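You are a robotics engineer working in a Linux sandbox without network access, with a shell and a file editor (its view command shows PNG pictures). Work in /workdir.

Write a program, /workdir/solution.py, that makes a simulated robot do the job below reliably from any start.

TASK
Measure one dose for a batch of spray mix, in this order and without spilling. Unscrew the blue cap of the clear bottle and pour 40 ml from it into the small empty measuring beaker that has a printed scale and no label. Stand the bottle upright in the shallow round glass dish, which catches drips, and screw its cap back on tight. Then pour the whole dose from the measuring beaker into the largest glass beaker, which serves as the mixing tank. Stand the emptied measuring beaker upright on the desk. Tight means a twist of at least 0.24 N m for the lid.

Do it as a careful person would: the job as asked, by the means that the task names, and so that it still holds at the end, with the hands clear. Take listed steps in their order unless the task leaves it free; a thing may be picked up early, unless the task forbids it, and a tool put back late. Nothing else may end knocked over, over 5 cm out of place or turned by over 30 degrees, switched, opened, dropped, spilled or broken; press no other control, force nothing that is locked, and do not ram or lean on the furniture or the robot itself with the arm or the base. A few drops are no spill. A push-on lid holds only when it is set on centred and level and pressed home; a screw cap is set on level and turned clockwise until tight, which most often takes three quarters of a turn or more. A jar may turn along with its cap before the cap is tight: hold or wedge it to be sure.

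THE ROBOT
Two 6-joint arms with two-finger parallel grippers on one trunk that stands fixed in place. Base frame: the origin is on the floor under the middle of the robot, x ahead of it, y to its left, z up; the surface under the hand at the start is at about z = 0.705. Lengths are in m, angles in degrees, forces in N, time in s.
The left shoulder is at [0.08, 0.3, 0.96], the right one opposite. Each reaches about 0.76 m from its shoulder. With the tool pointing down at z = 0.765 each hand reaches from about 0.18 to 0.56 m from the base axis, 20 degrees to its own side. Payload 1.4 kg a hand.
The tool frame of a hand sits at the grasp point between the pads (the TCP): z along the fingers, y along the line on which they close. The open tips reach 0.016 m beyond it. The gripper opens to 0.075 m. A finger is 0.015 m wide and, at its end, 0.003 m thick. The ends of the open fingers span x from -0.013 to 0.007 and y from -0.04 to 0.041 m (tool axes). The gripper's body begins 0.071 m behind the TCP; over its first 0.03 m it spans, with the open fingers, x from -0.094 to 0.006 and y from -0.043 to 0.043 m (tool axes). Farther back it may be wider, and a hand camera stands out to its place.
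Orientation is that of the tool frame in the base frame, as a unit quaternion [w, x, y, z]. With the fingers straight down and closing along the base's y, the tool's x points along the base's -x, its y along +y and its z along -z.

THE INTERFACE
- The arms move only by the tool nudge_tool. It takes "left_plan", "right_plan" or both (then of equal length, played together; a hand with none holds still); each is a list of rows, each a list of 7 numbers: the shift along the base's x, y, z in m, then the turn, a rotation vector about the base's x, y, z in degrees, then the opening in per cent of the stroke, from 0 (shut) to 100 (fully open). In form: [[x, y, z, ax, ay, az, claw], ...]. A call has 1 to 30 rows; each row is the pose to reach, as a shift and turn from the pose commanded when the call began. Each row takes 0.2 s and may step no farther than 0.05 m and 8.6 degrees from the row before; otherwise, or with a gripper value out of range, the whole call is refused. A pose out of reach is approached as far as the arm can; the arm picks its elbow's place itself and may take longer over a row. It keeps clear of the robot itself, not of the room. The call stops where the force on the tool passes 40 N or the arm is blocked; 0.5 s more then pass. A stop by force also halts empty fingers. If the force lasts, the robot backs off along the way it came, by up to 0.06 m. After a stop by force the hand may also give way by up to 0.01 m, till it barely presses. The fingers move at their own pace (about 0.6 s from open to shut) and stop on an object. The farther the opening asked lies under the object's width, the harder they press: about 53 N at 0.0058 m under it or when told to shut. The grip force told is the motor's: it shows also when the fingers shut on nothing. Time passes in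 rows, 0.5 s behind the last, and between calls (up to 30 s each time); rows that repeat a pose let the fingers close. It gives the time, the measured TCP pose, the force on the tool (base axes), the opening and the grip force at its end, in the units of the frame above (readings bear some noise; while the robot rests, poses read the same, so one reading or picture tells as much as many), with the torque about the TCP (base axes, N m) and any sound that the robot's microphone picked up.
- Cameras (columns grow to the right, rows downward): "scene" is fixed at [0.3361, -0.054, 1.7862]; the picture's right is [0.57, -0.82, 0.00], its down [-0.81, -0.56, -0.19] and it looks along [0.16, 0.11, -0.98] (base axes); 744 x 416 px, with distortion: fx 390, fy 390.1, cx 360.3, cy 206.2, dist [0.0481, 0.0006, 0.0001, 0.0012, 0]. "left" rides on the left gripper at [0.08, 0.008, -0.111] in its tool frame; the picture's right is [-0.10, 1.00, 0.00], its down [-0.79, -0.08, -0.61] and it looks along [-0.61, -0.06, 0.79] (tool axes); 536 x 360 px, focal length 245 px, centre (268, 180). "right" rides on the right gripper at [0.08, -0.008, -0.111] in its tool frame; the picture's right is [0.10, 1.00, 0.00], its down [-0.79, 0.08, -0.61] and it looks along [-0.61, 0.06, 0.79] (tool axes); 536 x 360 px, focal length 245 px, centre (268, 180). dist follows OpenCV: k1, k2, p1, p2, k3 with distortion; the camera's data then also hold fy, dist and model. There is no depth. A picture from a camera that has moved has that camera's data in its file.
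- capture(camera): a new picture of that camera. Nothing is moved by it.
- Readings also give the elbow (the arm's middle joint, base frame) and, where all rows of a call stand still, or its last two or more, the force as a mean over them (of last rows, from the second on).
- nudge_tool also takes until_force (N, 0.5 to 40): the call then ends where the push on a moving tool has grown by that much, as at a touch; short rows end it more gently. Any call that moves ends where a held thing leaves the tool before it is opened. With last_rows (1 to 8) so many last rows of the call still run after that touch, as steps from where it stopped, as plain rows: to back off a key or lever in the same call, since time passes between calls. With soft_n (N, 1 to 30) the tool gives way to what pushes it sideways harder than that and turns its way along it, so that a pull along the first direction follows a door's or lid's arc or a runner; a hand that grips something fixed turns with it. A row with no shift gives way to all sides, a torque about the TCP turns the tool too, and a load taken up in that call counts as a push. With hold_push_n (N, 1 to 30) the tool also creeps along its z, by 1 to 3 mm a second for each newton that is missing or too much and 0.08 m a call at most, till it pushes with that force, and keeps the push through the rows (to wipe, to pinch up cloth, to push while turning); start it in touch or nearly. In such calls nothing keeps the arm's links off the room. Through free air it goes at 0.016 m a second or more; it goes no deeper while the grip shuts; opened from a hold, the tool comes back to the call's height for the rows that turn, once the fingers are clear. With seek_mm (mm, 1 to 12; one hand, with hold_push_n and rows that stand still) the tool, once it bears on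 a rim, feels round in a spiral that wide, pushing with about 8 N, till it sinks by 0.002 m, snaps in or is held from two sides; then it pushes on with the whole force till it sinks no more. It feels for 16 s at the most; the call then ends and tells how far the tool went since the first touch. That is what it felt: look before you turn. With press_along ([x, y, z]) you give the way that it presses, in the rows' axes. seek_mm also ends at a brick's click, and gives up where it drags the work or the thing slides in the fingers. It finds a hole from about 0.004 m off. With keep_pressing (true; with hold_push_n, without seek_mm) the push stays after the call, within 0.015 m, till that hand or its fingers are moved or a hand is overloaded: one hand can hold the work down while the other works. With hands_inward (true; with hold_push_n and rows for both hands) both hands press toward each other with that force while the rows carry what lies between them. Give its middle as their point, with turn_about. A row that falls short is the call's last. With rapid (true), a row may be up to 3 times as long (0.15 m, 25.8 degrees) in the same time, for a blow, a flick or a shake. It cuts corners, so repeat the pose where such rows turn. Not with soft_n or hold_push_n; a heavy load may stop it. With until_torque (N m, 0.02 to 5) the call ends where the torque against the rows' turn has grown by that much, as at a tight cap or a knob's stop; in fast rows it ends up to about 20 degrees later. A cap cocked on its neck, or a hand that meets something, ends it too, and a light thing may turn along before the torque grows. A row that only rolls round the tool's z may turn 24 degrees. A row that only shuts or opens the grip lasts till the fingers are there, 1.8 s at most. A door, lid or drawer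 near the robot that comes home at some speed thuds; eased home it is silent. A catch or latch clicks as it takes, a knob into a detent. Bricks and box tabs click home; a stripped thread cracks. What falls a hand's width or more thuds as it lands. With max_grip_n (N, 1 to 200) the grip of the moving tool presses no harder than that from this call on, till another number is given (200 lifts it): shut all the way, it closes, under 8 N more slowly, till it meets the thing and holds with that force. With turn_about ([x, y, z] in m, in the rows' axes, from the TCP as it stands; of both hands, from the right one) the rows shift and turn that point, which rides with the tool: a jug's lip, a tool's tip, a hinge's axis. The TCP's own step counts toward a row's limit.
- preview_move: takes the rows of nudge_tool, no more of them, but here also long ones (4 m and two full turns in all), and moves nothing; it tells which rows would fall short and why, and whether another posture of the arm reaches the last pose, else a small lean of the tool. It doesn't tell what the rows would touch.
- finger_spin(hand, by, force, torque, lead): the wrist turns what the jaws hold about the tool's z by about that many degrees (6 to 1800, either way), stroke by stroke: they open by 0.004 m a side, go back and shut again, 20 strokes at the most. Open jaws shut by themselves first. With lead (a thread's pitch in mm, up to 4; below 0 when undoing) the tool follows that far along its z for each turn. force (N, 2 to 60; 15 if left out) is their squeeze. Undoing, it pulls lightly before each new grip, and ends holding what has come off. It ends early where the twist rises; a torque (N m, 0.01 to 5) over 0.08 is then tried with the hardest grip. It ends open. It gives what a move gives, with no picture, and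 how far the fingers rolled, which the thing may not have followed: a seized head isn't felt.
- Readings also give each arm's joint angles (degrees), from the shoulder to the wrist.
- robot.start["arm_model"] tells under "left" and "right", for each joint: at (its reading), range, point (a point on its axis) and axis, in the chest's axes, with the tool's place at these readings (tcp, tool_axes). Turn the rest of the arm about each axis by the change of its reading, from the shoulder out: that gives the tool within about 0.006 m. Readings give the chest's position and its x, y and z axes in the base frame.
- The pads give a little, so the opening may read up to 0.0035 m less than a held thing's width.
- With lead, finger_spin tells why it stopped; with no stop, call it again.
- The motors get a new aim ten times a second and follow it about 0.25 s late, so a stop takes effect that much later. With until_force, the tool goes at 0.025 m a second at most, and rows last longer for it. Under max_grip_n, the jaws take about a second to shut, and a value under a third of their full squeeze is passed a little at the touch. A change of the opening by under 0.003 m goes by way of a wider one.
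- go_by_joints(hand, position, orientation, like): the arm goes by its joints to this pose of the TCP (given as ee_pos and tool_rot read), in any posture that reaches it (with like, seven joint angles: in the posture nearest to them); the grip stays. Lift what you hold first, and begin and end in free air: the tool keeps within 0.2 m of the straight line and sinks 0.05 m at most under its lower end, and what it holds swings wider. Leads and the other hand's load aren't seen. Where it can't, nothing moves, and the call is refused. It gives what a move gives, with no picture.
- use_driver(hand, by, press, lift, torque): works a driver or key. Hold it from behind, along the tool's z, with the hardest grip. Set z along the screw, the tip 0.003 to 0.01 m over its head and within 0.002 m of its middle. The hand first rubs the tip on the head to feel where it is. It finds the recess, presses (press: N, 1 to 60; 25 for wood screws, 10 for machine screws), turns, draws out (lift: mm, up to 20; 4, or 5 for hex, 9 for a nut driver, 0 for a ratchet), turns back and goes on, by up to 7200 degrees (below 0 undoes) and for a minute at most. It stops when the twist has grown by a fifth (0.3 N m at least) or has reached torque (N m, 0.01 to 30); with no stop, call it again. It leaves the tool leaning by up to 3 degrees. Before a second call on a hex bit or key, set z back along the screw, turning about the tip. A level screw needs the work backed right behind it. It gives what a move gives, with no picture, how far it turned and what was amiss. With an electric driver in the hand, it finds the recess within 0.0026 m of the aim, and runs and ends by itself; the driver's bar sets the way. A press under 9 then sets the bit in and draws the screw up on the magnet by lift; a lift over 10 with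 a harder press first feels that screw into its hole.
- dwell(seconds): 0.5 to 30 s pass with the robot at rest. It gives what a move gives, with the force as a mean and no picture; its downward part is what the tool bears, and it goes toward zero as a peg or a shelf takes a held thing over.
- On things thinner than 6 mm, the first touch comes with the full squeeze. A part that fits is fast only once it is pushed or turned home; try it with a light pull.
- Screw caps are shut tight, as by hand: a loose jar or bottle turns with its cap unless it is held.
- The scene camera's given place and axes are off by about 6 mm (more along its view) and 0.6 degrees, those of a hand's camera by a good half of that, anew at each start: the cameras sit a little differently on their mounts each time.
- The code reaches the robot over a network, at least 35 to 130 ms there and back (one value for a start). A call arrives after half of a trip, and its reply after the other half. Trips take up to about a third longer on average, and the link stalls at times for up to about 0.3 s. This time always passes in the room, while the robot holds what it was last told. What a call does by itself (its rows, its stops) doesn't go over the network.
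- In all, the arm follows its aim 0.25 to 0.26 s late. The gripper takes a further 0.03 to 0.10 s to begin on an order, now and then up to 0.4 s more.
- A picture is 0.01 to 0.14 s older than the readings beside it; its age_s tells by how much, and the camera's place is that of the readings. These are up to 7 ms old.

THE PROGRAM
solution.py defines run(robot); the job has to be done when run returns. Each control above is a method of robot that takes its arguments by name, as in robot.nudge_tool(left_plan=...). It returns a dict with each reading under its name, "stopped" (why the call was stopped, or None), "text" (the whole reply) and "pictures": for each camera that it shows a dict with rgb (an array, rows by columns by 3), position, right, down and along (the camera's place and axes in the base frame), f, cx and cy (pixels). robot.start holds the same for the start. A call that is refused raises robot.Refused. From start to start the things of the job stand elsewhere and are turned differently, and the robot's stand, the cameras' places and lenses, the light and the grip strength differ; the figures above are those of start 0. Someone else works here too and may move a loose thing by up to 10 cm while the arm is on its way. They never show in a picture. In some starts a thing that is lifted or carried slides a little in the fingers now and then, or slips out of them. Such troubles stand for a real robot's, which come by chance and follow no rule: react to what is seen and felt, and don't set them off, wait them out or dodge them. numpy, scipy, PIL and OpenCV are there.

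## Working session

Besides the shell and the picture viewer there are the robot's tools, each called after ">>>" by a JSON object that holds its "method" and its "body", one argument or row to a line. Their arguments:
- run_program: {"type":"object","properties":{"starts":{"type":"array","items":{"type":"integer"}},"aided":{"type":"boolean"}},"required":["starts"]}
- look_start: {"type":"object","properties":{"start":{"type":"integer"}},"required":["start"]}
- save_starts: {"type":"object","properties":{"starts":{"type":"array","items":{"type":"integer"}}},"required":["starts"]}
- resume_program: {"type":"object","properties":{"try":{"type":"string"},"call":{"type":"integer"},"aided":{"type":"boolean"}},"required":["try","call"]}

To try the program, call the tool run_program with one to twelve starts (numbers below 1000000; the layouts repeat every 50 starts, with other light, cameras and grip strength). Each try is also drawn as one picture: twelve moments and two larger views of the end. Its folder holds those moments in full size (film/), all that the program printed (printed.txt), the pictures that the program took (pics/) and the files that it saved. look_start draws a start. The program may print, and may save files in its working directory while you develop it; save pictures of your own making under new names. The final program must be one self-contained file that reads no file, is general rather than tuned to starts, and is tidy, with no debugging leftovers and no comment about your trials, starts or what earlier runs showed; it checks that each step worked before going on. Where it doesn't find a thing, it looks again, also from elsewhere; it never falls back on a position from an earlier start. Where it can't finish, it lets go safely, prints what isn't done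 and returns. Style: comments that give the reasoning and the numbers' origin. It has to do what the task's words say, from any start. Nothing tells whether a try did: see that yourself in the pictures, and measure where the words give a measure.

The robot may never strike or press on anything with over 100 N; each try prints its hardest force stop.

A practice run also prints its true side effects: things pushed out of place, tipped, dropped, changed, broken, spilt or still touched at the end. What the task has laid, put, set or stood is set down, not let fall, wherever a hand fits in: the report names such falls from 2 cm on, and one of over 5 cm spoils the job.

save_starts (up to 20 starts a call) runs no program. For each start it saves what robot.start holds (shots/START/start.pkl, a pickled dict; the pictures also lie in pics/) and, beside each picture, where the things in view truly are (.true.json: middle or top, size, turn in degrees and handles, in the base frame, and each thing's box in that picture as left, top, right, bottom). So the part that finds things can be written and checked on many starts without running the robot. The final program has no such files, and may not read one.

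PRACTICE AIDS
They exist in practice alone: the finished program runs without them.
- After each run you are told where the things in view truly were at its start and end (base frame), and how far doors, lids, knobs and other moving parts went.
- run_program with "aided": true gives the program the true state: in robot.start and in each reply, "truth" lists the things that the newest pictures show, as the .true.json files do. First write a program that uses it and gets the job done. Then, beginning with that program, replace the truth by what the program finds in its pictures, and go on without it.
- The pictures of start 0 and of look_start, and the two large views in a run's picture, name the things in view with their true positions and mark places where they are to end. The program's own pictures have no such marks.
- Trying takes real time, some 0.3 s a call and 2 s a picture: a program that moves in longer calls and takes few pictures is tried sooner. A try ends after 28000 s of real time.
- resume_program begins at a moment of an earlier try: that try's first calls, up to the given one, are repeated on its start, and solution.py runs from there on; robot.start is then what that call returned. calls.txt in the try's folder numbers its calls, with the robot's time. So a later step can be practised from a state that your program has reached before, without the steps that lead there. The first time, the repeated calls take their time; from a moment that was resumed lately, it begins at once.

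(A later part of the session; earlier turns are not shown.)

```bash
cd /workdir; sed -n 1,330p src/p2_vision.py
```

```text
# ------------------------------------------------------------------------------------------------ vision

class View:
    """A picture with its camera."""

    def __init__(self, picture, position=None, axes=None):
        self.rgb = np.asarray(picture["rgb"]).astype(np.float32)
        self.position = np.array(picture["position"], float) if position is None else position
        self.axes = square_up([picture["right"], picture["down"], picture["along"]]) if axes is None else axes
        self.f = float(picture["f"])
        self.K = np.array([[self.f, 0, picture["cx"]], [0, picture.get("fy", self.f), picture["cy"]], [0, 0, 1.0]])
        self.dist = np.array(picture.get("dist", np.zeros(5)), float)

    def pixels(self, points):
        c = (np.asarray(points, float) - self.position) @ self.axes.T
        x, y = (c[..., k] / np.maximum(c[..., 2], 1e-3) for k in (0, 1))
        k1, k2, p1, p2, k3 = self.dist
        r2 = np.minimum(x * x + y * y, 4.0)
        grow = 1 + r2 * (k1 + r2 * (k2 + r2 * k3))
        x, y = x * grow + 2 * p1 * x * y + p2 * (r2 + 2 * x * x), y * grow + p1 * (r2 + 2 * y * y) + 2 * p2 * x * y
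        return np.stack([x * self.K[0, 0] + self.K[0, 2], y * self.K[1, 1] + self.K[1, 2]], -1) - 0.5

    def ray(self, pixel):
        x, y = cv2.undistortPoints(np.array([[pixel]], float) + 0.5, self.K, self.dist)[0, 0]
        return unit(np.array([x, y, 1.0]) @ self.axes)

    def at_height(self, pixel, z):
        ray = self.ray(pixel)
        return self.position + ray * (z - self.position[2]) / min(ray[2], -1e-3)

    def scale(self, point):
        """Pixels per metre at this point."""
        return self.f / max((point - self.position) @ self.axes[2], 0.03)

    def behind(self, centre, axis, radius, half_height):
        """A mask of what a cylinder covers in the picture, with two pixels to spare."""
        corners = self.pixels(np.vstack([circle(centre + z * axis, axis, radius) for z in (-half_height, half_height)]))
        hull = cv2.convexHull(np.round(corners).astype(np.int32))
        mask = cv2.fillConvexPoly(np.zeros(self.rgb.shape[:2], np.uint8), hull, 1)
        return cv2.dilate(mask, np.ones((5, 5))) > 0

    def circle(self, centre, axis, radius, count=48):
        """The pixels of a circle and their outward normals."""
        px = self.pixels(circle(centre, axis, radius, count))
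        return px, outward(px)


def outward(loop):
    """The outward normals of a closed loop of pixels."""
    along = np.roll(loop, -1, 0) - np.roll(loop, 1, 0)
    normal = np.c_[along[:, 1], -along[:, 0]] / (np.linalg.norm(along, axis=1, keepdims=True) + 1e-9)
    return normal * np.sign(((loop - loop.mean(0)) * normal).sum())


def square_up(axes):
    u, _, vt = np.linalg.svd(np.array(axes, float))
    return u @ vt


def sample(image, px):
    return map_coordinates(image, [px[..., 1], px[..., 0]], order=1)


def grid(reach, step):
    return np.mgrid[-reach:reach + step / 2:step, -reach:reach + step / 2:step].reshape(2, -1).T


def leaning(angles):
    """The upright direction, turned about x and y."""
    return from_rotvec([angles[0], angles[1], 0]) @ UP


# The hand cameras as given: place and axes in the tool frame, and the lens.
CAMERA_PLACE = {hand: np.array([0.08, -0.008 * side, -0.111]) for hand, side in SIDE.items()}
CAMERA_AXES = {hand: square_up([(0.098 * side, 0.995, 0), (-0.787, 0.078 * side, -0.612),
                                (-0.609, 0.060 * side, 0.791)]) for hand, side in SIDE.items()}
HAND_FOCAL, HAND_CENTRE = 244.7, np.array([268.0, 180.0])
# The two open finger tips in the right hand's picture: where they lie, and their outlines from there (pixels).
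TIP_PIXELS = np.array([(200.0, 147.0), (334.0, 157.0)])
TIP_OUTLINES = np.array([
    [(-27.3, 26), (-15.7, 14), (-6.3, 3), (-3.8, 0), (-1.8, -3.3), (2.2, -3.3), (3.9, 0), (4.7, 12), (3.4, 26)],
    [(-7.7, 26), (-7.4, 14), (-4.7, 3), (-3.8, 0), (-2.0, -3.3), (1.9, -3.3), (3.9, 0), (9.6, 8), (22.8, 26)]])
TIP_MIDDLE, TIP_SPAN = np.array([0.0052, 0.0, 0.0118]), 0.078


def camera_place(hand, pictures):
    """Where the camera really sits on the tool, from where it sees its own open finger tips.

    Pictures with different backgrounds are summed, as only the dark fingers stay put in them.
    """
    slopes = []
    for picture in pictures:
        grey = np.log(np.asarray(picture["rgb"], np.float32).max(2) + 12)
        slopes.append(np.gradient(cv2.GaussianBlur(grey[:, ::-1] if hand == "left" else grey, (0, 0), 0.8)))
    tips = []
    for corners, tip in zip(TIP_OUTLINES, TIP_PIXELS):
        sides = [(a, b - a, np.ceil(np.linalg.norm(b - a))) for a, b in zip(corners[:-1], corners[1:])]
        points = np.array([a + d * t / n for a, d, n in sides for t in np.arange(0.5, n)])
        normals = np.array([unit(np.array([d[1], -d[0]])) for _, d, n in sides for _ in range(int(n))])
        for reach, step in ((24, 1.0), (1, 0.1)):
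            tries = tip + grid(reach, step)
            at = tries[:, None] + points
            rise = np.array([sample(gx, at) * normals[:, 0] + sample(gy, at) * normals[:, 1] for gy, gx in slopes])
            tip = tries[np.tanh(rise / 0.25).sum((0, 2)).argmax()]
        tips.append(tip + 0.5 - HAND_CENTRE)
    tips = np.array(tips[::-1]) * [-1, 1] if hand == "left" else np.array(tips)
    rays = np.c_[tips / HAND_FOCAL, [1, 1]] @ CAMERA_AXES[hand]
    rays /= np.hypot(rays[:, 0], rays[:, 2])[:, None]
    seen = rays * TIP_SPAN / (rays[1, 1] - rays[0, 1])
    if np.linalg.norm((seen[1] - seen[0])[[0, 2]]) > 0.002:  # not a mirrored pair, so not the fingers
        return CAMERA_PLACE[hand]
    return TIP_MIDDLE - seen.mean(0)


def in_plain_view(hand, p, R, points):
    """Whether the hand's camera shows these points well inside its picture and beside its half-shut fingers."""
    c = ((points - p) @ R - CAMERA_PLACE[hand]) @ CAMERA_AXES[hand].T
    u, v = HAND_FOCAL * c[:, :2].T / np.maximum(c[:, 2], 1e-3)
    beside_fingers = (v < -50) | (np.abs(u) > 55 + 0.85 * (v + 32))
    return bool(np.all((np.abs(u) < 240) & (np.abs(v) < 155) & beside_fingers))


# The bottle's neck bears a thin blue ring, by which it is aimed at. Heights are from the bottle's foot.
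RING_RADIUS, RING_OUTSIDE, RING_HEIGHT = 0.0152, 0.0168, 0.1165
MOUTH_RADIUS, MOUTH_HEIGHT = 0.013, 0.133
CAP_RADIUS = 0.017
CAP_TIGHT, CAP_LOOSE = 0.0115, 0.0155  # the cap's middle over the ring, screwed home and just resting
# The profile of the tight cap and the ring under it: radii, and heights from the cap's middle.
CAP_WITH_RING = [(0.016, 0.008), (CAP_RADIUS, 0.007), (CAP_RADIUS, -0.008), (0.0165, -0.0125)]

# Clear glass shows only as lines: a beaker's rim is bluer than what lies behind it, the edges of the dish
# are dark (from close by, the inner one is a faint band), and a wall or a liquid's surface is a step to
# darker. The sizes are those of the glassware as these lines show it: circles as (radius, height, look),
# the wall as (radius, from, to), and the foot's radius.
BLUE_LINE, DARK_LINE, DARK_BAND, STEP = range(4)
OUTLINES = {
    "beaker": dict(circles=[(0.0260, 0.0705, BLUE_LINE)], wall=(0.0250, 0.008, 0.062), foot=0.0232),
    "beaker with dose": dict(circles=[(0.0260, 0.0705, BLUE_LINE), (0.0234, 0.0235, STEP)],
                             wall=(0.0250, 0.008, 0.062), foot=0.0232),
    "tank": dict(circles=[(0.0465, 0.1240, BLUE_LINE)], wall=(0.0450, 0.008, 0.115), foot=0.0442),
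    "dish": dict(circles=[(0.0355, 0.0020, DARK_BAND), (0.0432, 0.0135, DARK_LINE)]),
    "dish from above": dict(circles=[(0.0355, 0.0020, DARK_LINE)]),
    "dish mirroring a lamp": dict(circles=[(0.0355, 0.0020, DARK_LINE), (0.0432, 0.0135, DARK_LINE)]),
    "bottle": dict(circles=[(0.0330, 0.072, STEP), (0.0312, 0.039, STEP)]),
    "bottle from the side": dict(circles=[], wall=(0.0330, 0.008, 0.068), foot=0.031),
    "open bottle": dict(circles=[(RING_RADIUS, RING_HEIGHT, BLUE_LINE), (0.0330, 0.072, STEP)]),
}
# The outlines that the scene camera goes by, each with a score a little over what chance matches reach.
FROM_ABOVE = {"beaker": {"beaker": 0.22}, "tank": {"tank": 0.31}, "bottle": {"open bottle": 0.42},
              "dish": {"dish from above": 0.42, "dish mirroring a lamp": 0.26}}


def outline(view, name, foot, axis=UP):
    """Pixels, outward normals and looks of the lines that a glass thing shows to this camera."""
    shape = OUTLINES[name]
    to_camera = view.position - foot
    front = to_camera - (to_camera @ axis) * axis
    span = np.linalg.norm(front)
    front, side = unit(front), np.cross(axis, unit(front))
    parts = []

    def add(angles, radius, heights, look, upright=False):
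        out = np.cos(angles)[:, None] * front + np.sin(angles)[:, None] * side
        points = foot + radius * out + np.multiply.outer(heights + 0 * angles, axis)
        parts.append((points, axis + 0 * out if upright else np.cross(axis, out), out, np.full(len(angles), look)))
    for radius, height, look in shape["circles"]:
        add(np.linspace(0, 2 * np.pi, 56, endpoint=False), radius, height, look)
    if "wall" in shape and span > 1.5 * shape["wall"][0]:
        radius, low, high = shape["wall"]
        count = int(np.clip(40 * span / np.linalg.norm(to_camera), 2, 20))  # the steeper the view, the shorter
        for sign in (-1, 1):
            add(np.full(count, sign * np.arccos(radius / span)), radius, np.linspace(low, high, count), STEP, True)
        add(np.linspace(-1.1, 1.1, 22), shape["foot"], 0.0008, STEP)
    points, tangents, outs, looks = (np.concatenate(part) for part in zip(*parts))
    px = view.pixels(points)
    along = view.pixels(points + 1e-4 * tangents) - px
    normal = np.c_[along[:, 1], -along[:, 0]] / (np.linalg.norm(along, axis=1, keepdims=True) + 1e-12)
    normal *= np.where(((view.pixels(points + 1e-4 * outs) - px) * normal).sum(1) < 0, -1, 1)[:, None]
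    return px, normal, looks


def tint(rgb):
    """How blue each pixel is, whatever its brightness."""
    log = np.log(rgb + 12)
    return log[..., 2] - 0.5 * (log[..., 0] + log[..., 1])


class Lines:
    """Finds glassware by how strongly a picture shows each of its lines, from -1 to 1."""
    PAD = 140

    def __init__(self, view, hidden=False):
        self.shown = np.ones(view.rgb.shape[:2], np.float32) * np.logical_not(hidden)

        def slope(image, dx, dy):
            return cv2.Sobel(image, cv2.CV_32F, dx, dy, ksize=1 if 2 in (dx, dy) else 3) * self.shown

        def bend(image):
            return [slope(image, 2, 0), slope(image, 1, 1) / 4, slope(image, 0, 2)]
        # Logarithms make it independent of the light; each divisor is the contrast of a faint line of its kind.
        red, blue = (cv2.GaussianBlur(np.log(view.rgb[..., k] + 12), (0, 0), 0.9) for k in (0, 2))
        bluish = cv2.GaussianBlur(tint(view.rgb), (0, 0), 1.1)
        self.fields = {BLUE_LINE: bend(-bluish / 0.008), DARK_LINE: bend(blue / 0.06),
                       DARK_BAND: bend(cv2.GaussianBlur(blue, (0, 0), 1.3) / 0.01),
                       STEP: [slope(red, 1, 0) / 0.16, slope(red, 0, 1) / 0.16]}
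        self.view, self.maps = view, {}

    @staticmethod
    def response(look, field, nx, ny):
        """Contrast across the expected line counts, contrast along it speaks for something else."""
        if look == STEP:
            across, along = field[0] * nx + field[1] * ny, field[0] * ny - field[1] * nx
        else:
            across = field[0] * nx * nx + 2 * field[1] * nx * ny + field[2] * ny * ny
            along = field[0] + field[2] - across
        return across / (1 + np.abs(across) + np.abs(along) * (2 if look in (BLUE_LINE, STEP) else 4))

    def score(self, name, foot, axis=UP):
        px, normal, looks = outline(self.view, name, foot, axis)
        total = 0.0
        for look in np.unique(looks):
            field = [sample(image, px[looks == look]) for image in self.fields[look]]
            total += self.response(look, field, *normal[looks == look].T).sum()
        return total / max(sample(self.shown, px).sum(), 0.6 * len(px))  # a part may be out of sight, but not most

    def best_shift(self, name, foot, reach):
        """The best score as the outline is shifted by up to reach pixels, and the foot and axis that go with it."""
        view = self.view
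        px, normal, looks = outline(view, name, foot)
        height, width = view.rgb.shape[:2]
        total = np.zeros((2 * reach + 1,) * 2, np.float32)
        ways = np.round(np.arctan2(normal[:, 1], normal[:, 0]) * 8 / np.pi).astype(int) % np.where(looks == STEP, 16, 8)
        for (u, v), way, look in zip(np.round(px).astype(int).tolist(), ways.tolist(), looks.tolist()):
            if -reach < u < width + reach and -reach < v < height + reach:
                if (way, look) not in self.maps:
                    nx, ny = toward(22.5 * way)[:2].astype(np.float32)
                    self.maps[way, look] = np.pad(self.response(look, self.fields[look], nx, ny), self.PAD)
                u, v = u + self.PAD - reach, v + self.PAD - reach
                total += self.maps[way, look][v:v + 2 * reach + 1, u:u + 2 * reach + 1]
        v, u = np.unravel_index(total.argmax(), total.shape)
        # A shift in the picture is a turn about the camera, which leans the thing as well.
        rim = foot + UP * OUTLINES[name]["circles"][0][1]
        about = swing(rim - view.position, view.ray(view.pixels(rim) + [u - reach, v - reach]))
        return total[v, u] / len(px), view.position + about @ (foot - view.position), about @ UP

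    def search(self, name, places, reach):
        """Scores, feet and axes within reach pixels of the places, the best first."""
        return sorted((self.best_shift(name, foot, reach) for foot in places), key=lambda fit: -fit[0])

    def refine(self, name, foot, axis):
        """Score, foot and axis of the best fit nearby. The dish is too low to show its axis."""
        height = OUTLINES[name]["circles"][0][1]
        rim, lean = foot + height * axis, np.degrees([-axis[1], axis[0]])
        sight = rim - self.view.position
        across = unit(np.cross(sight, [0.3, 0.2, 0.93]))
        # Each unknown moves the outline by about a pixel.
        basis = np.array([across, np.cross(unit(sight), across), sight / 0.05]) / self.view.scale(rim)

        def pose(v):
            axis = leaning(lean + 2 * v[3:] if len(v) > 3 else lean)
            return rim + v[:3] @ basis - height * axis, axis
        v = np.zeros(3 if name == "dish" else 5)
        for step in (1.5, 0.6):
            options = dict(initial_simplex=np.vstack([v, v + step * np.eye(len(v))]), xatol=0.05, fatol=5e-4)
            v = minimize(lambda w: 0.0012 * (w[3:] ** 2).sum() - self.score(name, *pose(w)), v,
                         method="Nelder-Mead", options=options).x
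        return (self.score(name, *pose(v)), *pose(v))

    def find(self, name, near, radius):
        """The best fit within the radius, for a hand's camera: it may look 10 degrees (45 pixels) off its reading."""
        places = [near + [x, y, 0] for x, y in grid(radius + 0.015, 0.015) if np.hypot(x, y) < radius + 0.02]
        fits = []
        for _, foot, axis in self.search(name, places, 45):
            if len(fits) < 8 and all(np.linalg.norm(foot - other) > 0.003 or angle_between(axis, lean) > 3
                                     for other, lean in fits):
                fits.append((foot, axis))
        return max((self.refine(name, *fit) for fit in fits), key=lambda fit: fit[0])

    def from_above(self, name, places):
        """The feet of all that the scene camera takes for the thing within 25 mm of the places, the best first."""
        view, feet = self.view, []
        reach = int(np.ceil(0.025 * view.scale(np.array([0.45, 0.0, DESK]))))
        for shape, least in FROM_ABOVE[name].items():
            height = OUTLINES[shape]["circles"][0][1]
            feet += [view.at_height(view.pixels(foot + height * axis), DESK + height) - height * UP
                     for score, foot, axis in self.search(shape, places, reach) if score > least]
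        return feet

    def bottle_axis(self, name, neck):
        """The direction from the bottle's foot to its neck, which shows how far the camera's reading leans."""
        def value(angles):
            axis = leaning(angles)
            return self.score(name, neck - RING_HEIGHT * axis, axis) - 0.0003 * (angles @ angles)
        angles = np.zeros(2)
        for reach, step in ((7, 1.0), (0.75, 0.25)):
            angles = max(angles + grid(reach, step), key=value)
        return leaning(angles)


def front_edge(view):
    """Where the desk's pale top gives way to the brown floor and the dark robot, in the scene camera's picture.

    The robot may stand askew to the desk, so this gives the desk's axes too: inward and to the left.
    """
    middle, depths, edges = np.array([0.3, -0.05, DESK]), np.arange(-0.15, 0.15, 0.005), []
    for azimuth in range(-60, 61, 15):
        axes = np.array([toward(azimuth), toward(azimuth + 90)])
        strip = middle + np.stack(np.broadcast_arrays(depths[:, None], np.linspace(-0.2, 0.2, 41)), -1) @ axes
        pale = sample(view.rgb[..., 2], view.pixels(strip))
        mean, median = pale.mean(1), np.median(pale, axis=1)
        front = middle @ axes[0] + depths[1 + np.argmax(median[2:] - median[:-2])]
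        edges.append(((mean[4:] - mean[:-4]).max(), axes, front))
    return max(edges, key=lambda edge: edge[0])[1:]


def blueness(rgb):
    """Over 0.25 for the cap's blue in any light, and about zero for desk, glass and robot."""
    return (rgb[..., 2] - np.maximum(rgb[..., 0], rgb[..., 1])) / (rgb[..., 2] + 25.0)


def blue_excess(rgb):
    return rgb[..., 2] - 0.5 * (rgb[..., 0] + rgb[..., 1])


def falling_edge(steps, share):
    """Where along the steps each row of shares first falls from 1 to 0."""
    return steps[0] + (steps[1] - steps[0]) * (np.minimum.accumulate(share, 1).sum(1) - 0.5)
```

```bash
cd /workdir; sed -n 330,560p src/p2_vision.py; cat src/p3b_dose.py
```

```text
def outside_hull(corners, points):
    """How far each point lies outside the convex hull of the corners."""
    hull = corners[cv2.convexHull(corners.astype(np.float32), returnPoints=False)[:, 0]]
    edge = np.roll(hull, -1, 0) - hull
    normal = np.c_[edge[:, 1], -edge[:, 0]] / (np.linalg.norm(edge, axis=1, keepdims=True) + 1e-9)
    normal *= -np.sign(((hull.mean(0) - hull) * normal).sum())
    return (points @ normal.T - (hull * normal).sum(1)).max(1)


def blue_blobs(view, z):
    """The places of round blue patches that have the cap's size if they lie at this height, the likeliest first."""
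    mask = cv2.morphologyEx((blueness(view.rgb) > 0.25).astype(np.uint8), cv2.MORPH_OPEN, np.ones((5, 5)))
    _, _, stats, middles = cv2.connectedComponentsWithStats(mask)
    blobs = []
    for (_, _, width, height, area), middle in zip(stats[1:], middles[1:]):
        place = view.at_height(middle, z)
        size = np.sqrt(area / np.pi) / view.scale(place) / CAP_RADIUS
        if 0.65 < size < 1.6 and area > 0.45 * max(width, height) ** 2:
            blobs.append((abs(np.log(size)), place))
    return [place for _, place in sorted(blobs, key=lambda blob: blob[0])]


def cap_edge(view, blob, margin):
    """Points on the convex outline of a blue patch and of blue within margin pixels of it, to a part of a pixel."""
    close = cv2.distanceTransform((~blob).astype(np.uint8), cv2.DIST_L2, 3) < margin
    mask = ((blueness(view.rgb) > 0.25) & close).astype(np.uint8)
    contours = cv2.findContours(mask, cv2.RETR_EXTERNAL, cv2.CHAIN_APPROX_NONE)[0]
    edge = np.vstack([contour[:, 0] for contour in contours if len(contour) > 15]).astype(float)
    edge = edge[outside_hull(edge, edge) > -1.2]
    normal = np.array([outside_hull(edge, edge + d) - outside_hull(edge, edge - d) for d in 3 * np.eye(2)]).T
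    normal /= np.linalg.norm(normal, axis=1, keepdims=True) + 1e-9
    steps = np.arange(-2.0, 3.6, 0.25)
    profile = sample(blue_excess(view.rgb), edge[:, None] + steps[:, None] * normal[:, None])
    inner, outer = profile[:, :5].max(1), profile[:, -3:].mean(1)
    share = np.clip((profile - outer[:, None]) / np.maximum(inner - outer, 1)[:, None], 0, 1)
    offset = steps[0] + 0.25 * (np.maximum.accumulate(share[:, ::-1], 1).sum(1) - 0.5)
    inside = np.all((edge > 4) & (edge < np.array(mask.shape[::-1]) - 5), axis=1)
    return (edge + offset[:, None] * normal)[inside & (inner - outer > 15)]


def fit_cap(view, near, radius):
    """The middle of the cap on its bottle if it shows within the radius, from its outline; its size gives its range."""
    mask = cv2.morphologyEx((blueness(view.rgb) > 0.25).astype(np.uint8), cv2.MORPH_OPEN, np.ones((5, 5)))
    _, labels, stats, middles = cv2.connectedComponentsWithStats(mask)
    fits = []
    for label in np.flatnonzero(stats[1:, 4] > 150) + 1:
        size = np.sqrt(stats[label, 4] / np.pi)
        ray = view.ray(middles[label])
        middle = view.position + ray * view.f * CAP_RADIUS / size / (ray @ view.axes[2])
        if apart(middle, near) > radius + 0.05 or abs(middle[2] - near[2]) > 0.06:
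            continue
        edge = cap_edge(view, labels == label, 0.45 * size)
        if len(edge) < 30:
            continue

        def miss(centre):
            corners = np.vstack([circle(centre + z * UP, UP, r) for r, z in CAP_WITH_RING])
            return outside_hull(view.pixels(corners), edge)
        for slack in (3.0, 0.7):
            middle = least_squares(miss, middle, loss="cauchy", f_scale=slack, x_scale=0.001).x
        error = np.median(np.abs(miss(middle)))
        if error < 0.03 * size and apart(middle, near) < radius and abs(middle[2] - near[2]) < 0.03:
            fits.append((error / size, middle))
    return min(fits, key=lambda fit: fit[0])[1] if fits else None


def cap_from_side(view, near, radius, axis=UP):
    """The middle of the cap if it shows within the radius, by its sides and lower edge: its top mirrors the room."""
    disc = cv2.getStructuringElement(cv2.MORPH_ELLIPSE, (int(0.5 * CAP_RADIUS * view.scale(near)) | 1,) * 2)
    mask = cv2.morphologyEx((blueness(view.rgb) > 0.25).astype(np.uint8), cv2.MORPH_OPEN, disc)  # drops thin rings
    _, _, stats, middles = cv2.connectedComponentsWithStats(mask)
    excess, fits = blue_excess(view.rgb), []
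    # Where the top mirrors something pale, the blue patch's middle lies 4 mm under the cap's.
    for (width, pixel), rise in itertools.product(zip(stats[1:, 2], middles[1:]), (0.0, 0.004)):
        ray = view.ray(pixel)
        start = view.position + ray * view.f * 2 * CAP_RADIUS / width / (ray @ view.axes[2]) + rise * axis
        if np.linalg.norm(start - near) > radius + 0.03:
            continue
        front, edge = unit(flat(-ray)), np.arccos(CAP_RADIUS / apart(start, view.position))
        angles = edge * np.r_[-np.ones(12), np.linspace(-0.8, 0.8, 16), np.ones(12)]
        heights = np.r_[np.linspace(0.004, -0.006, 12), np.full(16, -0.008), np.linspace(-0.006, 0.004, 12)]
        spokes = np.outer(np.cos(angles), front) + np.outer(np.sin(angles), np.cross(UP, front))
        body, outs = CAP_RADIUS * spokes + np.outer(heights, UP), np.where(heights[:, None] < -0.007, -UP, spokes)

        def shown(v, swell=0.0):
            return view.pixels(v[:3] + (body + swell * outs) @ (turn(front, v[3]) @ swing(UP, axis)).T)
        pose = np.r_[start, 0.0]
        for reach in (8, 6, 4, 3.5, 3.5):
            px, steps = shown(pose), np.linspace(-reach, reach, 29)
            normal = np.array([unit(v) for v in shown(pose, 0.001) - px])
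            profile = sample(excess, px[:, None] + steps[:, None] * normal[:, None])
            inner, outer = np.median(profile[:, :7], axis=1), profile[:, 7:].min(1)
            share = np.clip(2 * (profile - outer[:, None]) / np.maximum(inner - outer, 1)[:, None] - 0.5, 0, 1)
            share[:, :4] = 1
            offset, seen = falling_edge(steps, share), (inner - outer > 15) & (outer < 0.6 * inner)

            def miss(v):
                return np.r_[(((shown(v) - px) * normal).sum(1) - offset) * seen, (v[:3] - start) / 0.02, v[3] / 12]
            fit = least_squares(miss, pose, loss="cauchy", f_scale=0.2 * reach, x_scale=[0.001, 0.001, 0.001, 1])
            pose = fit.x
        share = np.mean(seen & (np.abs(fit.fun[:-4]) < 1.0))
        if share > 0.6 and np.linalg.norm(pose[:3] - near) < radius:
            fits.append((share, pose[:3]))
    return max(fits, key=lambda fit: fit[0])[1] if fits else None


def fit_ring(view, near, radius, axis=UP, cap=None):
    """Middle and axis of the neck's ring within the radius, or None twice.

    Under a cap, given as its middle and axis, only the ring's near side counts.
    """
    excess = blue_excess(view.rgb)
    blue = np.clip(excess, 0, None) * (blueness(view.rgb) > 0.08)
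    scale = view.scale(near)
    width = max(3.5, 0.0032 * scale)
    spokes = circle(np.zeros(3), axis, 1.0)
    shown = spokes @ unit(flat(view.position - near)) > (-2 if cap is None else -0.3)
    if cap is not None:
        blue[view.behind(*cap, CAP_RADIUS, 0.008)] = 0
    # A thin line, unlike the cap or the label, is bluer than what lies on both sides of it.
    px, normal = (part[shown] for part in view.circle(near, axis, RING_RADIUS))
    smooth = cv2.GaussianBlur(blue, (0, 0), 0.25 * width)
    shifts = grid(int(radius * scale), max(1, int(0.35 * width)))
    line = [sample(smooth, shifts[:, None] + px + k * width * normal) for k in (-1, 0, 1)]
    shift = shifts[np.tanh((line[1] - np.maximum(line[0], line[2])).clip(0) / 15).sum(1).argmax()]
    pose = np.r_[view.position + view.ray(view.pixels(near) + shift) * np.linalg.norm(near - view.position), 0.0, 0.0]
    across = unit(np.cross(axis, near - view.position))

    def tilt(v):
        """It is left free, so that only the ring's width tells its range."""
        return from_rotvec(v[3] * across + v[4] * np.cross(across, axis))

    def outer_edge(v):
        low, high = (view.pixels(v[:3] + (RING_OUTSIDE * spokes + z * axis) @ tilt(v).T) for z in (-0.0008, 0.0008))
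        out = outward(low + high)
        return (low + high) / 2 + out * np.abs(((high - low) / 2 * out).sum(1))[:, None], out
    steps = np.linspace(-1.1 * width, 0.9 * width, 25)
    for _ in range(6):
        px, normal = outer_edge(pose)
        profile, masked = (sample(image, px[:, None] + steps[:, None] * normal[:, None]) for image in (excess, blue))
        top = masked.argmax(1)
        outer = profile[:, -3:].mean(1)
        contrast = profile[np.arange(len(px)), top] - outer
        seen = shown & (masked.max(1) > 14) & (masked[:, -1] < 0.5 * masked.max(1)) & (contrast > 14)
        if seen.sum() < 12:
            return None, None
        share = np.clip((profile - outer[:, None]) / np.maximum(contrast, 1)[:, None], 0, 1)
        share[np.arange(len(steps)) < top[:, None]] = 1
        target = px + normal * falling_edge(steps, share)[:, None]

        def miss(v):
            return np.r_[((outer_edge(v)[0] - target) * normal).sum(1)[seen], (v[:3] - pose[:3]) / 0.01, v[3:] / 12]
        fit = least_squares(miss, pose, loss="cauchy", f_scale=0.115 * width, x_scale=[0.001, 0.001, 0.001, 1, 1])
        pose = fit.x
    share = np.sum(np.abs(fit.fun[:-5]) < 0.25 * width) / shown.sum()
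    if share < 0.45 or np.linalg.norm(pose[:3] - near) > radius + 0.01:
        return None, None
    return pose[:3], tilt(pose) @ axis


def snap(image, px, normal, ridge):
    """Moves points along their normals onto the nearest ridge or rise of the image; gives them with weights."""
    steps = np.arange(-2.0, 2.1, 0.25)

    def at(offset):
        return sample(image, px[:, None] + (steps + offset)[:, None] * normal[:, None])
    strength = at(0) - 0.5 * (at(2.5) + at(-2.5)) if ridge else at(1) - at(-1)
    peak = strength.max(1)
    if ridge:  # it must stand over both sides, by more than the grain
        trust = ((at(0) - np.maximum(at(3), at(-3)))[np.arange(len(px)), strength.argmax(1)] - 0.004) / 0.015
    else:
        trust = peak / max(np.percentile(peak, 70), 1e-6)
    weight = np.clip(strength - 0.6 * peak[:, None], 1e-9, None)
    found = (strength[:, 0] < peak) & (strength[:, -1] < peak)
    return px + normal * (weight @ steps / weight.sum(1))[:, None], normal, np.clip(trust, 0, 1) * found


class Gauge:
    """Reads the measuring beaker in one picture, by how deep the liquid's surface lies under the rim."""
    RIM_RADIUS, RIM_HEIGHT = OUTLINES["beaker"]["circles"][0][:2]
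    SURFACE_RADIUS = 0.0234
    # The beaker's inside: its depth, and its bore of 47.3 mm. The printed marks do not agree with that bore.
    EMPTY_DEPTH, ML_PER_M = 0.0691, 1760.0

    def __init__(self, view, rim, axis):
        self.view = view
        self.pose = np.r_[rim, np.degrees([-axis[1], axis[0]])]
        bluish = cv2.GaussianBlur(tint(view.rgb), (0, 0), 0.7)
        for _ in range(3):
            self.rim_edge = snap(bluish, *self.rim_circle(self.pose), ridge=True)
            self.pose = self.fit(self.pose)
        self.rim, self.axis = self.pose[:3], leaning(self.pose[3:])
        self.faintness = min(0.4, 1 - self.rim_edge[2].mean())  # against the desk's sheen, the rim hardly stands out
        # The liquid is faintly green: it takes more of the red than glass or a shadow does.
        self.red = cv2.GaussianBlur(np.log((view.rgb[..., 0] + 12) / (view.rgb[..., 1] + 12)), (0, 0), 0.7)

    def rim_circle(self, pose):
        return self.view.circle(pose[:3], leaning(pose[3:5]), self.RIM_RADIUS, 72)

    def surface_circle(self, pose):
        axis = leaning(pose[3:5])
        return self.view.circle(pose[:3] - pose[5] * axis, axis, pose[6], 72)

    def fit(self, start, surface_edge=None):
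        """The rim's middle, the two angles of the axis and, given the surface's edge, its depth and radius."""
        def miss(pose):
            pairs = [(self.rim_circle(pose)[0], self.rim_edge)]
            if surface_edge is not None:
                pairs.append((self.surface_circle(pose)[0], surface_edge))
            across = [((px - target) * normal).sum(1) * trust for px, (target, normal, trust) in pairs]
            return np.concatenate(across + [(pose[:3] - start[:3]) / 0.005, 0.3 * (pose[3:5] - start[3:5])])
        units = [0.001, 0.001, 0.001, 1, 1, 0.001, 0.001]
        return least_squares(miss, start, loss="soft_l1", f_scale=0.25, x_scale=units[:len(start)]).x

    def volume(self):
        """In ml; None where no calm surface shows, whose edge would be a clear step nearly all the way round."""
        sight = unit(flat(self.rim - self.view.position))[:2]
        poses = [np.r_[self.rim, self.pose[3:] + roll * sight, depth, self.SURFACE_RADIUS]
                 for depth in np.arange(0.015, 0.07, 0.0005) for roll in range(-2, 3)]
        px, normal = (np.array(part) for part in zip(*map(self.surface_circle, poses)))
        steps = np.tanh((sample(self.red, px + 1.8 * normal) - sample(self.red, px - 1.5 * normal)) / 0.03).mean(1)
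        if steps.max() < 0.45:
            return None
        pose = poses[steps.argmax()]
        for _ in range(3):
            pose = self.fit(pose, snap(self.red, *self.surface_circle(pose), ridge=False))
        # Of a faint rim only the upper edge shows, up to 1.3 mm over the middle of its bead.
        return (self.EMPTY_DEPTH - pose[5] + 0.0032 * self.faintness) * self.ML_PER_M

# -------------------------------------------------------------------------------------------------- dose

DOSE = 40.0


def bottle_tipped(held, rim, heading, azimuth, tilt):
    """The lip comes in and down as the bottle tips, to 16 mm over the rim.

    As the stream leaps, it stays 8 mm short of the rim's middle. The bottle's foot stays clear of the desk.
    """
    foot_clear = DESK + 0.04 + MOUTH_HEIGHT * np.cos(np.radians(tilt)) + 0.02 * np.sin(np.radians(tilt))
    z = max(rim[2] + 0.016 + 0.001 * max(0.0, 76 - tilt), foot_clear)
    lip = np.r_[rim[:2], z] - (0.008 + 0.064 * max(0.0, 1 - tilt / 72)) * toward(azimuth)
    return held.pouring(lip, heading, azimuth, tilt, MOUTH_HEIGHT, MOUTH_RADIUS)


def head(portion):
    """How many ml must stand over the lip for a portion to run out in two seconds, by a weir's law."""
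    return 3.2 * portion ** 0.74


class Pour:
    """The bottle over the measuring beaker, watched by the left hand's camera, which stays where it is."""
    ML_PER_DEGREE = 8.0  # what comes to stand over the lip while the bottle lies about level
    DRY_TILT = 76.0  # the bottle is half full, so it gives nothing until it is nearly level
    WET_TILT = 90.0  # where it waits after a tilt that must have given something, whatever the readings' error

    def __init__(self, left, right, heading, azimuth, rim, seen, volume):
        self.left, self.right, self.heading, self.azimuth = left, right, heading, azimuth
        self.rim = rim  # where the right arm has it
        self.seen = seen  # where the left camera has it, and its axis
        self.offset = None  # of the bottle's ring, from the right arm's readings to the left camera
        self.tilt, self.volume = 0.0, volume

    def pose(self, tilt):
        return bottle_tipped(self.right.held, self.rim, self.heading, self.azimuth, tilt)

    def tip_to(self, tilt, seconds=0.0):
        """The turn is reckoned from the last command, and the mouth's place is put right only while nothing flows,
        so that a tilt asked for twice is the same twice."""
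        right, start = self.right, self.pose(self.tilt)
        lack = start[0] + start[1] @ (right.held.foot + MOUTH_HEIGHT * right.held.axis) - right.held_point(MOUTH_HEIGHT)
        if tilt <= max(self.tilt, self.DRY_TILT) and np.linalg.norm(lack) > 0.002:
            start = start[0] - lack, start[1]
        path = [self.pose(t) for t in np.linspace(self.tilt, tilt, int(abs(tilt - self.tilt) / 8) + 2)[1:]]
        poses, self.tilt = paced([start] + path, 0.02, 6.0), tilt
        right.play(poses + poses[-1:] * max(0, round((seconds - 0.5) / 0.2) - len(poses)), start)

    def watch(self):
        """The camera sees ring and rim together, which tells where the rim is for the right arm."""
        view, right = self.left.look(), self.right
        rim, axis = self.seen
        score, foot, axis = Lines(view).refine("beaker", rim - Gauge.RIM_HEIGHT * axis, axis)
        if score < 0.25:
            raise Trouble("the measuring beaker is no longer where it was")
        gauge = Gauge(view, foot + Gauge.RIM_HEIGHT * axis, axis)
        self.seen = gauge.rim, gauge.axis
        ring = right.held_point(RING_HEIGHT)
        near = ring + (gauge.rim - self.rim if self.offset is None else self.offset)
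        seen, _ = fit_ring(view, near, 0.035, right.pose[1] @ right.held.axis)
        if seen is not None:
            rim = ring + swing(gauge.axis, UP) @ (gauge.rim - seen)
            self.rim = rim if self.offset is None else (rim + self.rim) / 2
            self.offset = seen - ring
        return gauge, seen is not None

    def aim(self):
        """Tips the bottle to short of pouring, and on the way brings its mouth over the beaker by sight."""
        self.tip_to(35)
        self.right.settle(self.pose(35), 0.004, 2)
        for tilt in (58, 66, self.DRY_TILT - 6):
            self.tip_to(tilt, 1.0)
            gauge, aimed = self.watch()
        if not aimed:
            raise Trouble("the left hand's camera does not find the bottle's neck over the beaker")
        return gauge

    def read(self, gauge):
        """Notes the volume and gives by how much it has grown. The first 6 ml do not cover the beaker's floor."""
        reading = gauge.volume()
        if reading is None and self.volume > 0:
            self.tip_to(self.tilt, 2.0)
            reading = self.watch()[0].volume()
        if reading is None and (self.volume > 0 or self.tilt > self.WET_TILT):
            raise Trouble("the liquid's surface does not show")
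        before, self.volume = self.volume, reading or 0.0
        return max(0.0, self.volume - before)

    def meter(self):
        """Pours in portions, as only a calm surface can be read; each portion tells how far to tip for the next."""
        self.read(self.aim())
        portion, tilt = 0.0, self.DRY_TILT
        while self.volume < DOSE - 1.5:  # a portion comes out up to 3 ml larger than meant
            wanted = min(14.0, 0.7 * (DOSE - self.volume) + 0.3)  # a gentle stream, and never all that is lacking
            least = min(1.5, 0.45 * wanted)  # a portion that reads smaller may have been misread by that much
            tilt += np.clip((portion + head(wanted) - head(max(portion, least))) / self.ML_PER_DEGREE, -1.5, 2.0)
            if tilt > 108:
                raise Trouble("the bottle gives no more")
            self.tip_to(tilt, 2.0)
            self.tip_to(tilt - 7, 3.0)  # far enough back to stop the stream
            portion = self.read(self.watch()[0])
```

```bash
cd /workdir; ls runs | tail -30; ls runs/025_start44 runs/025_start44/pics; cat dev/mk.sh; cat dev/wrap.py | head -80; cat dev/u.py | head -60; nproc
```

```text
023_start28
023_start29
023_start30
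023_start31
024_start52
024_start81
025_start131
025_start216
025_start271
025_start44
025_start45
025_start46
025_start47
025_start48
025_start49
025_start73
025_start77
025_start79
026_start32
026_start33
026_start34
026_start35
026_start36
026_start37
026_start38
026_start39
026_start40
026_start41
026_start42
026_start43
runs/025_start44:
calls.txt
film
film.png
log.txt
pics
printed.txt
rec.pkl
solution.py
views.pkl

runs/025_start44/pics:
000_left.json
000_left.png
000_right.json
000_right.png
000_scene.json
000_scene.png
002_left.json
002_left.png
003_right.json
003_right.png
004_scene.json
004_scene.png
008_right.json
008_right.png
014_right.json
014_right.png
017_scene.json
017_scene.png
020_scene.json
020_scene.png
023_scene.json
023_scene.png
026_scene.json
026_scene.png
029_scene.json
029_scene.png
#!/bin/bash
# mk.sh [folder call] : dev build;  extra patches in dev/extra.py
cd /workdir
cat src/p1_*.py src/p2_*.py src/p3_*.py src/p3b_*.py src/p4_*.py > solution.py
[ -n "$1" ] && echo "REPLAY = ('$1', $2)" >> solution.py
[ -f dev/extra.py ] && cat dev/extra.py >> solution.py
cat dev/wrap.py >> solution.py
python -c "compile(open('solution.py').read(),'s','exec')"


# ---- development wrapper
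import sys as _sys, pickle as _pickle
REPLAY = globals().get("REPLAY")
_N = {"working methanol bottle": "B", "lid": "L", "one hundred millilitre beaker": "b", "petri dish": "D", "large beaker": "T"}
def _f(v, k=1000): return "(" + ",".join("%.0f" % (k * x) for x in v) + ")"
def _g(v): return "None" if v is None else "(" + ",".join("%.1f" % (1000 * x) for x in v) + ")"
class Dev:
    def __init__(s, robot, replay=None):
        s.robot, s.k, s.old, s.last, s.T, s.t = robot, 0, [], {}, {}, 0
        s.Refused = getattr(robot, "Refused", RuntimeError)
        s.start = getattr(robot, "start", None)
        if replay:
            with open("/workdir/runs/%s/rec.pkl" % replay[0], "rb") as f:
                s.start = _pickle.load(f)
                while len(s.old) < replay[1]:
                    try: s.old.append(_pickle.load(f))
                    except EOFError: break
        s.f = open("rec.pkl" if robot is not None else "/dev/null", "wb")
        s.out = open("log.txt" if robot is not None else "/workdir/dev/replay.txt", "w")
        s.views = open("views.pkl" if robot is not None else "/workdir/runs/%s/views.pkl" % replay[0], "wb")
        _pickle.dump(s.start, s.f)
    def log(s, *a):
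        print(*a, file=s.out, flush=True)
    def chain(s):
        f, names = _sys._getframe(2), []
        while f:
            n = f.f_code.co_name
            if n not in ("run", "<module>", "play", "follow", "call", "<lambda>", "look", "<listcomp>", "wrapped", "attempt", "works", "<genexpr>") and "self" in f.f_locals and type(f.f_locals["self"]).__name__ in ("Job", "Arm", "Desk", "Pour"): names.append(n)
            f = f.f_back
        return ">".join(names[::-1])
    def __getattr__(s, name):
        def call(**kw):
            if s.k < len(s.old):
                n, _, r = s.old[s.k]
                assert n == name, ("replay differs", s.k, n, name)
            elif s.robot is None:
                raise SystemExit("end of replay")
            else:
                r = getattr(s.robot, name)(**kw)
            s.k += 1
            _pickle.dump((name, kw, r), s.f); s.f.flush()
            s.t = r.get("time", s.t)
            line = "%d t%.0f %s " % (s.k, s.t, s.chain())
            if name == "capture": line += "PIC " + kw["camera"]
            for h in ("left", "right"):
                if h + "_plan" in kw:
                    rows = kw[h + "_plan"]
                    line += "%s%d d%s r%s c%.0f ->%s F%s M%s o%.1f " % (h[0].upper(), len(rows), _f(rows[-1][:3]), _f(rows[-1][3:6], 1), rows[-1][6], _f(r[h + "_ee_pos"]), _f(r[h + "_ft_force"], 1), _f(r[h + "_torque"], 100), 1000 * r[h + "_opening"])
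            line += " ".join("%s=%s" % kv for kv in kw.items() if not kv[0].endswith("_plan") and kv[0] != "camera")
            if r.get("stopped"): line += " STOP:" + str(r["stopped"])
            extra = [l for l in r["text"].split("\n") if l.strip() and not l.startswith(("time", "left_", "right_", "chest", "left joints", "right joints", "taken"))]
            if extra: line += " TXT:" + " ".join(extra)[:200]
            for t in r.get("truth") or []:
                k = _N.get(t["name"])
                if k:
                    s.T[k] = t
                    v = np.r_[1000 * np.array(t["centre"]), t.get("tilt", 0) or 0, (t.get("yaw", 0) or 0) / 3]
                    if k not in s.last or np.abs(v - s.last[k]).max() > 1.01:
                        s.last[k] = v; line += " |%s%s t%.0f y%.0f" % (k, _f(v[:3], 1), v[3], 3 * v[4])
            s.log(line)
            return r
        return call
def _spy(owner, name, show):
    inner = owner[name] if isinstance(owner, dict) else getattr(owner, name)
    def wrapped(*a, **kw):
        out = inner(*a, **kw)
        try: DEV.log("    %s %s" % (name, show(out, *a, **kw)))
        except Exception as e: DEV.log("    %s ?%r" % (name, e))
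        return out
    if isinstance(owner, dict): owner[name] = wrapped
    else: setattr(owner, name, wrapped)
_spy(globals(), "fit_ring", lambda o, v, near, *a, **k: "near%s -> %s" % (_g(near), _g(o[0])) + ("" if o[0] is None else " ax" + _f(o[1], 57)))
_spy(globals(), "fit_cap", lambda o, v, near, *a, **k: "near%s -> %s" % (_g(near), _g(o)))
_spy(globals(), "cap_from_side", lambda o, v, near, *a, **k: "near%s -> %s" % (_g(near), _g(o)))
_spy(Lines, "find", lambda o, s, name, near, r: "%s near%s r%.2f -> %.2f %s axis%s" % (name, _f(near), r, o[0], _g(o[1]), _f(o[2][:2], 57)))
_spy(Lines, "bottle_axis", lambda o, *a: _f(o[:2], 57))
_spy(Gauge, "volume", lambda o, g: "%s " % (o and round(o, 1)))
_spy(Gauge, "__init__", lambda o, g, *a: "q%.2f" % g.rim_edge[2].mean())
import sys,pickle,glob,time
for _f in ('p1_geometry','p2_vision'): exec(compile(open('/workdir/src/%s.py'%_f).read(),_f,'exec'))
np.set_printoptions(precision=1,suppress=True,linewidth=200)
N=dict(beaker="one hundred millilitre beaker", dish="petri dish", tank="large beaker",bottle="working methanol bottle",cap="lid")
def tp(d,h):
    w,x,y,z=d[h+'_tool_rot'];return np.array(d[h+'_ee_pos']),Rotation.from_quat([x,y,z,w]).as_matrix()
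def load(f,mount=None):
    if not f.endswith('.pkl'): f=glob.glob(f+'*.pkl')[0]
    d=pickle.load(open(f,'rb'));cam=list(d['pictures'])[0]
    if cam=='scene': return View(d['pictures'][cam]),d
    p,R=tp(d,cam);return View(d['pictures'][cam],p+R@(mount or d['mount'])[cam],CAMERA_AXES[cam]@R.T),d
def true(d,k): return np.array(d['T'][N[k]]['centre'])
def look_at(v,c,size=(240,330),scale=0.00033):
    a=unit(c-v.position);r=unit(np.cross(a,UP));u=np.cross(r,a)
    X,Y=np.meshgrid(np.arange(size[0])-size[0]/2,size[1]/2-np.arange(size[1]))
    px=v.pixels(c+scale*(X[...,None]*r+Y[...,None]*u)).astype(np.float32)
    return cv2.remap(v.rgb,px[...,0],px[...,1],cv2.INTER_CUBIC).clip(0,255).astype(np.uint8)[...,::-1].copy()
def sheet(ims,cols):
    while len(ims)%cols: ims.append(ims[0]*0)
    cv2.imwrite('/workdir/pics/z.png',np.vstack([np.hstack(ims[i:i+cols]) for i in range(0,len(ims),cols)]))
class Run:
    def __init__(s,name):
        f=open('/workdir/runs/%s/rec.pkl'%name,'rb');s.start=pickle.load(f);s.calls=[None];s.V={};s.name=name
        try:
            while True: s.calls.append(pickle.load(f))
        except (EOFError,pickle.UnpicklingError): pass
        try:
            f=open('/workdir/runs/%s/views.pkl'%name,'rb')
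            while True: k,*r=pickle.load(f);s.V[k]=r
        except (EOFError,FileNotFoundError): pass
        s.log={int(l.split()[0]):l for l in open('/workdir/runs/%s/log.txt'%name) if l[0].isdigit()}
    def pics(s,*words): return [k for k,l in s.log.items() if 'PIC' in l and all(w in l for w in words)]
    def view(s,k):
        pic=list(s.calls[k][2]['pictures'].values())[0]
        return View(pic,*s.V[k][:2]) if k in s.V else View(pic)
    def true(s,k,name):
        for j in range(k,0,-1):
            for t in s.calls[j][2].get('truth') or []:
                if t['name']==N[name]: return np.array(t['centre'])
    def raw(s,k,scale=1.0):
        im=s.view(k).rgb.astype(np.uint8)[...,::-1]
        im=cv2.resize(im[::-1,::-1] if k in s.V else im,None,fx=scale,fy=scale,interpolation=cv2.INTER_AREA)
        return tag(im,k)
def tag(im,t):
    im=im.copy();cv2.putText(im,str(t),(3,12),0,0.45,(0,255,255),1);return im
def crop(v,c,half=70,z=3,img=None,pts=()):
    u,w=np.round(v.pixels(c)).astype(int)
    im=np.pad(v.rgb if img is None else img,((200,200),(200,200),(0,0)))[w+200-half:w+200+half,u+200-half:u+200+half]
    im=cv2.resize(im.clip(0,255).astype(np.uint8)[...,::-1],None,fx=z,fy=z,interpolation=cv2.INTER_CUBIC)
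    for p,col in pts:
        for x,y in p: cv2.circle(im,(int((x-u+half+.5)*z),int((y-w+half+.5)*z)),1,col,-1)
    return im[::-1,::-1].copy()
def grey(a,k): return np.dstack([128+k*(a-np.median(a))]*3)
2
```

View /workdir/runs/025_start44/pics/004_scene.png

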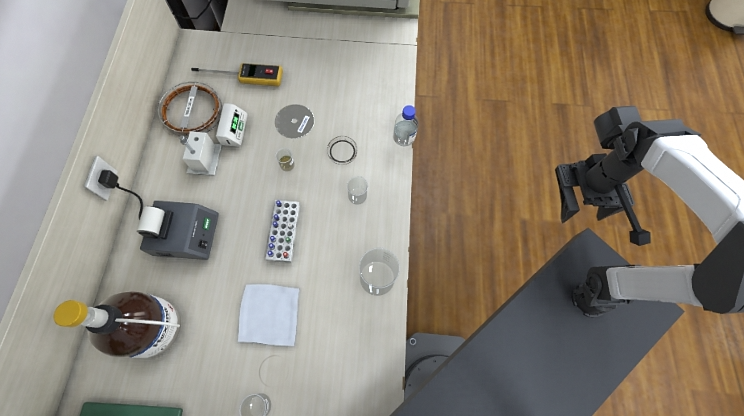

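>>> {"method": "look_start", "body": {
  "start": 94
}}

```text
time: 0.0
left_ee_pos: [0.397, 0.3007, 0.8858]
left_tool_rot: [0.0, 0.003, 1.0, 0.003]
left_ft_force: [-0.9, 0.3, -0.2]
left_torque: [0.0, -0.03, 0.03]
left_opening: 0.0751
left_gripper_force: 0.1
left_joint angles: [0.1, 26.7, 0.0, 93.2, 60.1, 90.3, -0.2]
left_elbow: [0.1968, 0.3004, 1.1945]
right_ee_pos: [0.3979, -0.3015, 0.8845]
right_tool_rot: [0.003, -0.003, 1.0, -0.003]
right_ft_force: [-0.4, 0.0, 0.0]
right_torque: [-0.03, -0.03, 0.0]
right_opening: 0.075
right_gripper_force: 0.0
right_joint angles: [0.0, 26.7, 0.0, 93.3, 59.7, 90.4, -0.3]
right_elbow: [0.1983, -0.3007, 1.1957]
chest position: [0.0002, -0.0001, 0.9599]
chest axes: [[1.0, 0.0, 0.0], [0.0, 1.0, 0.0], [0.0, 0.0, 1.0]]
pictures: runs/027_start94/pics/000_scene.png, runs/027_start94/pics/000_right.png, runs/027_start94/pics/000_left.png
```

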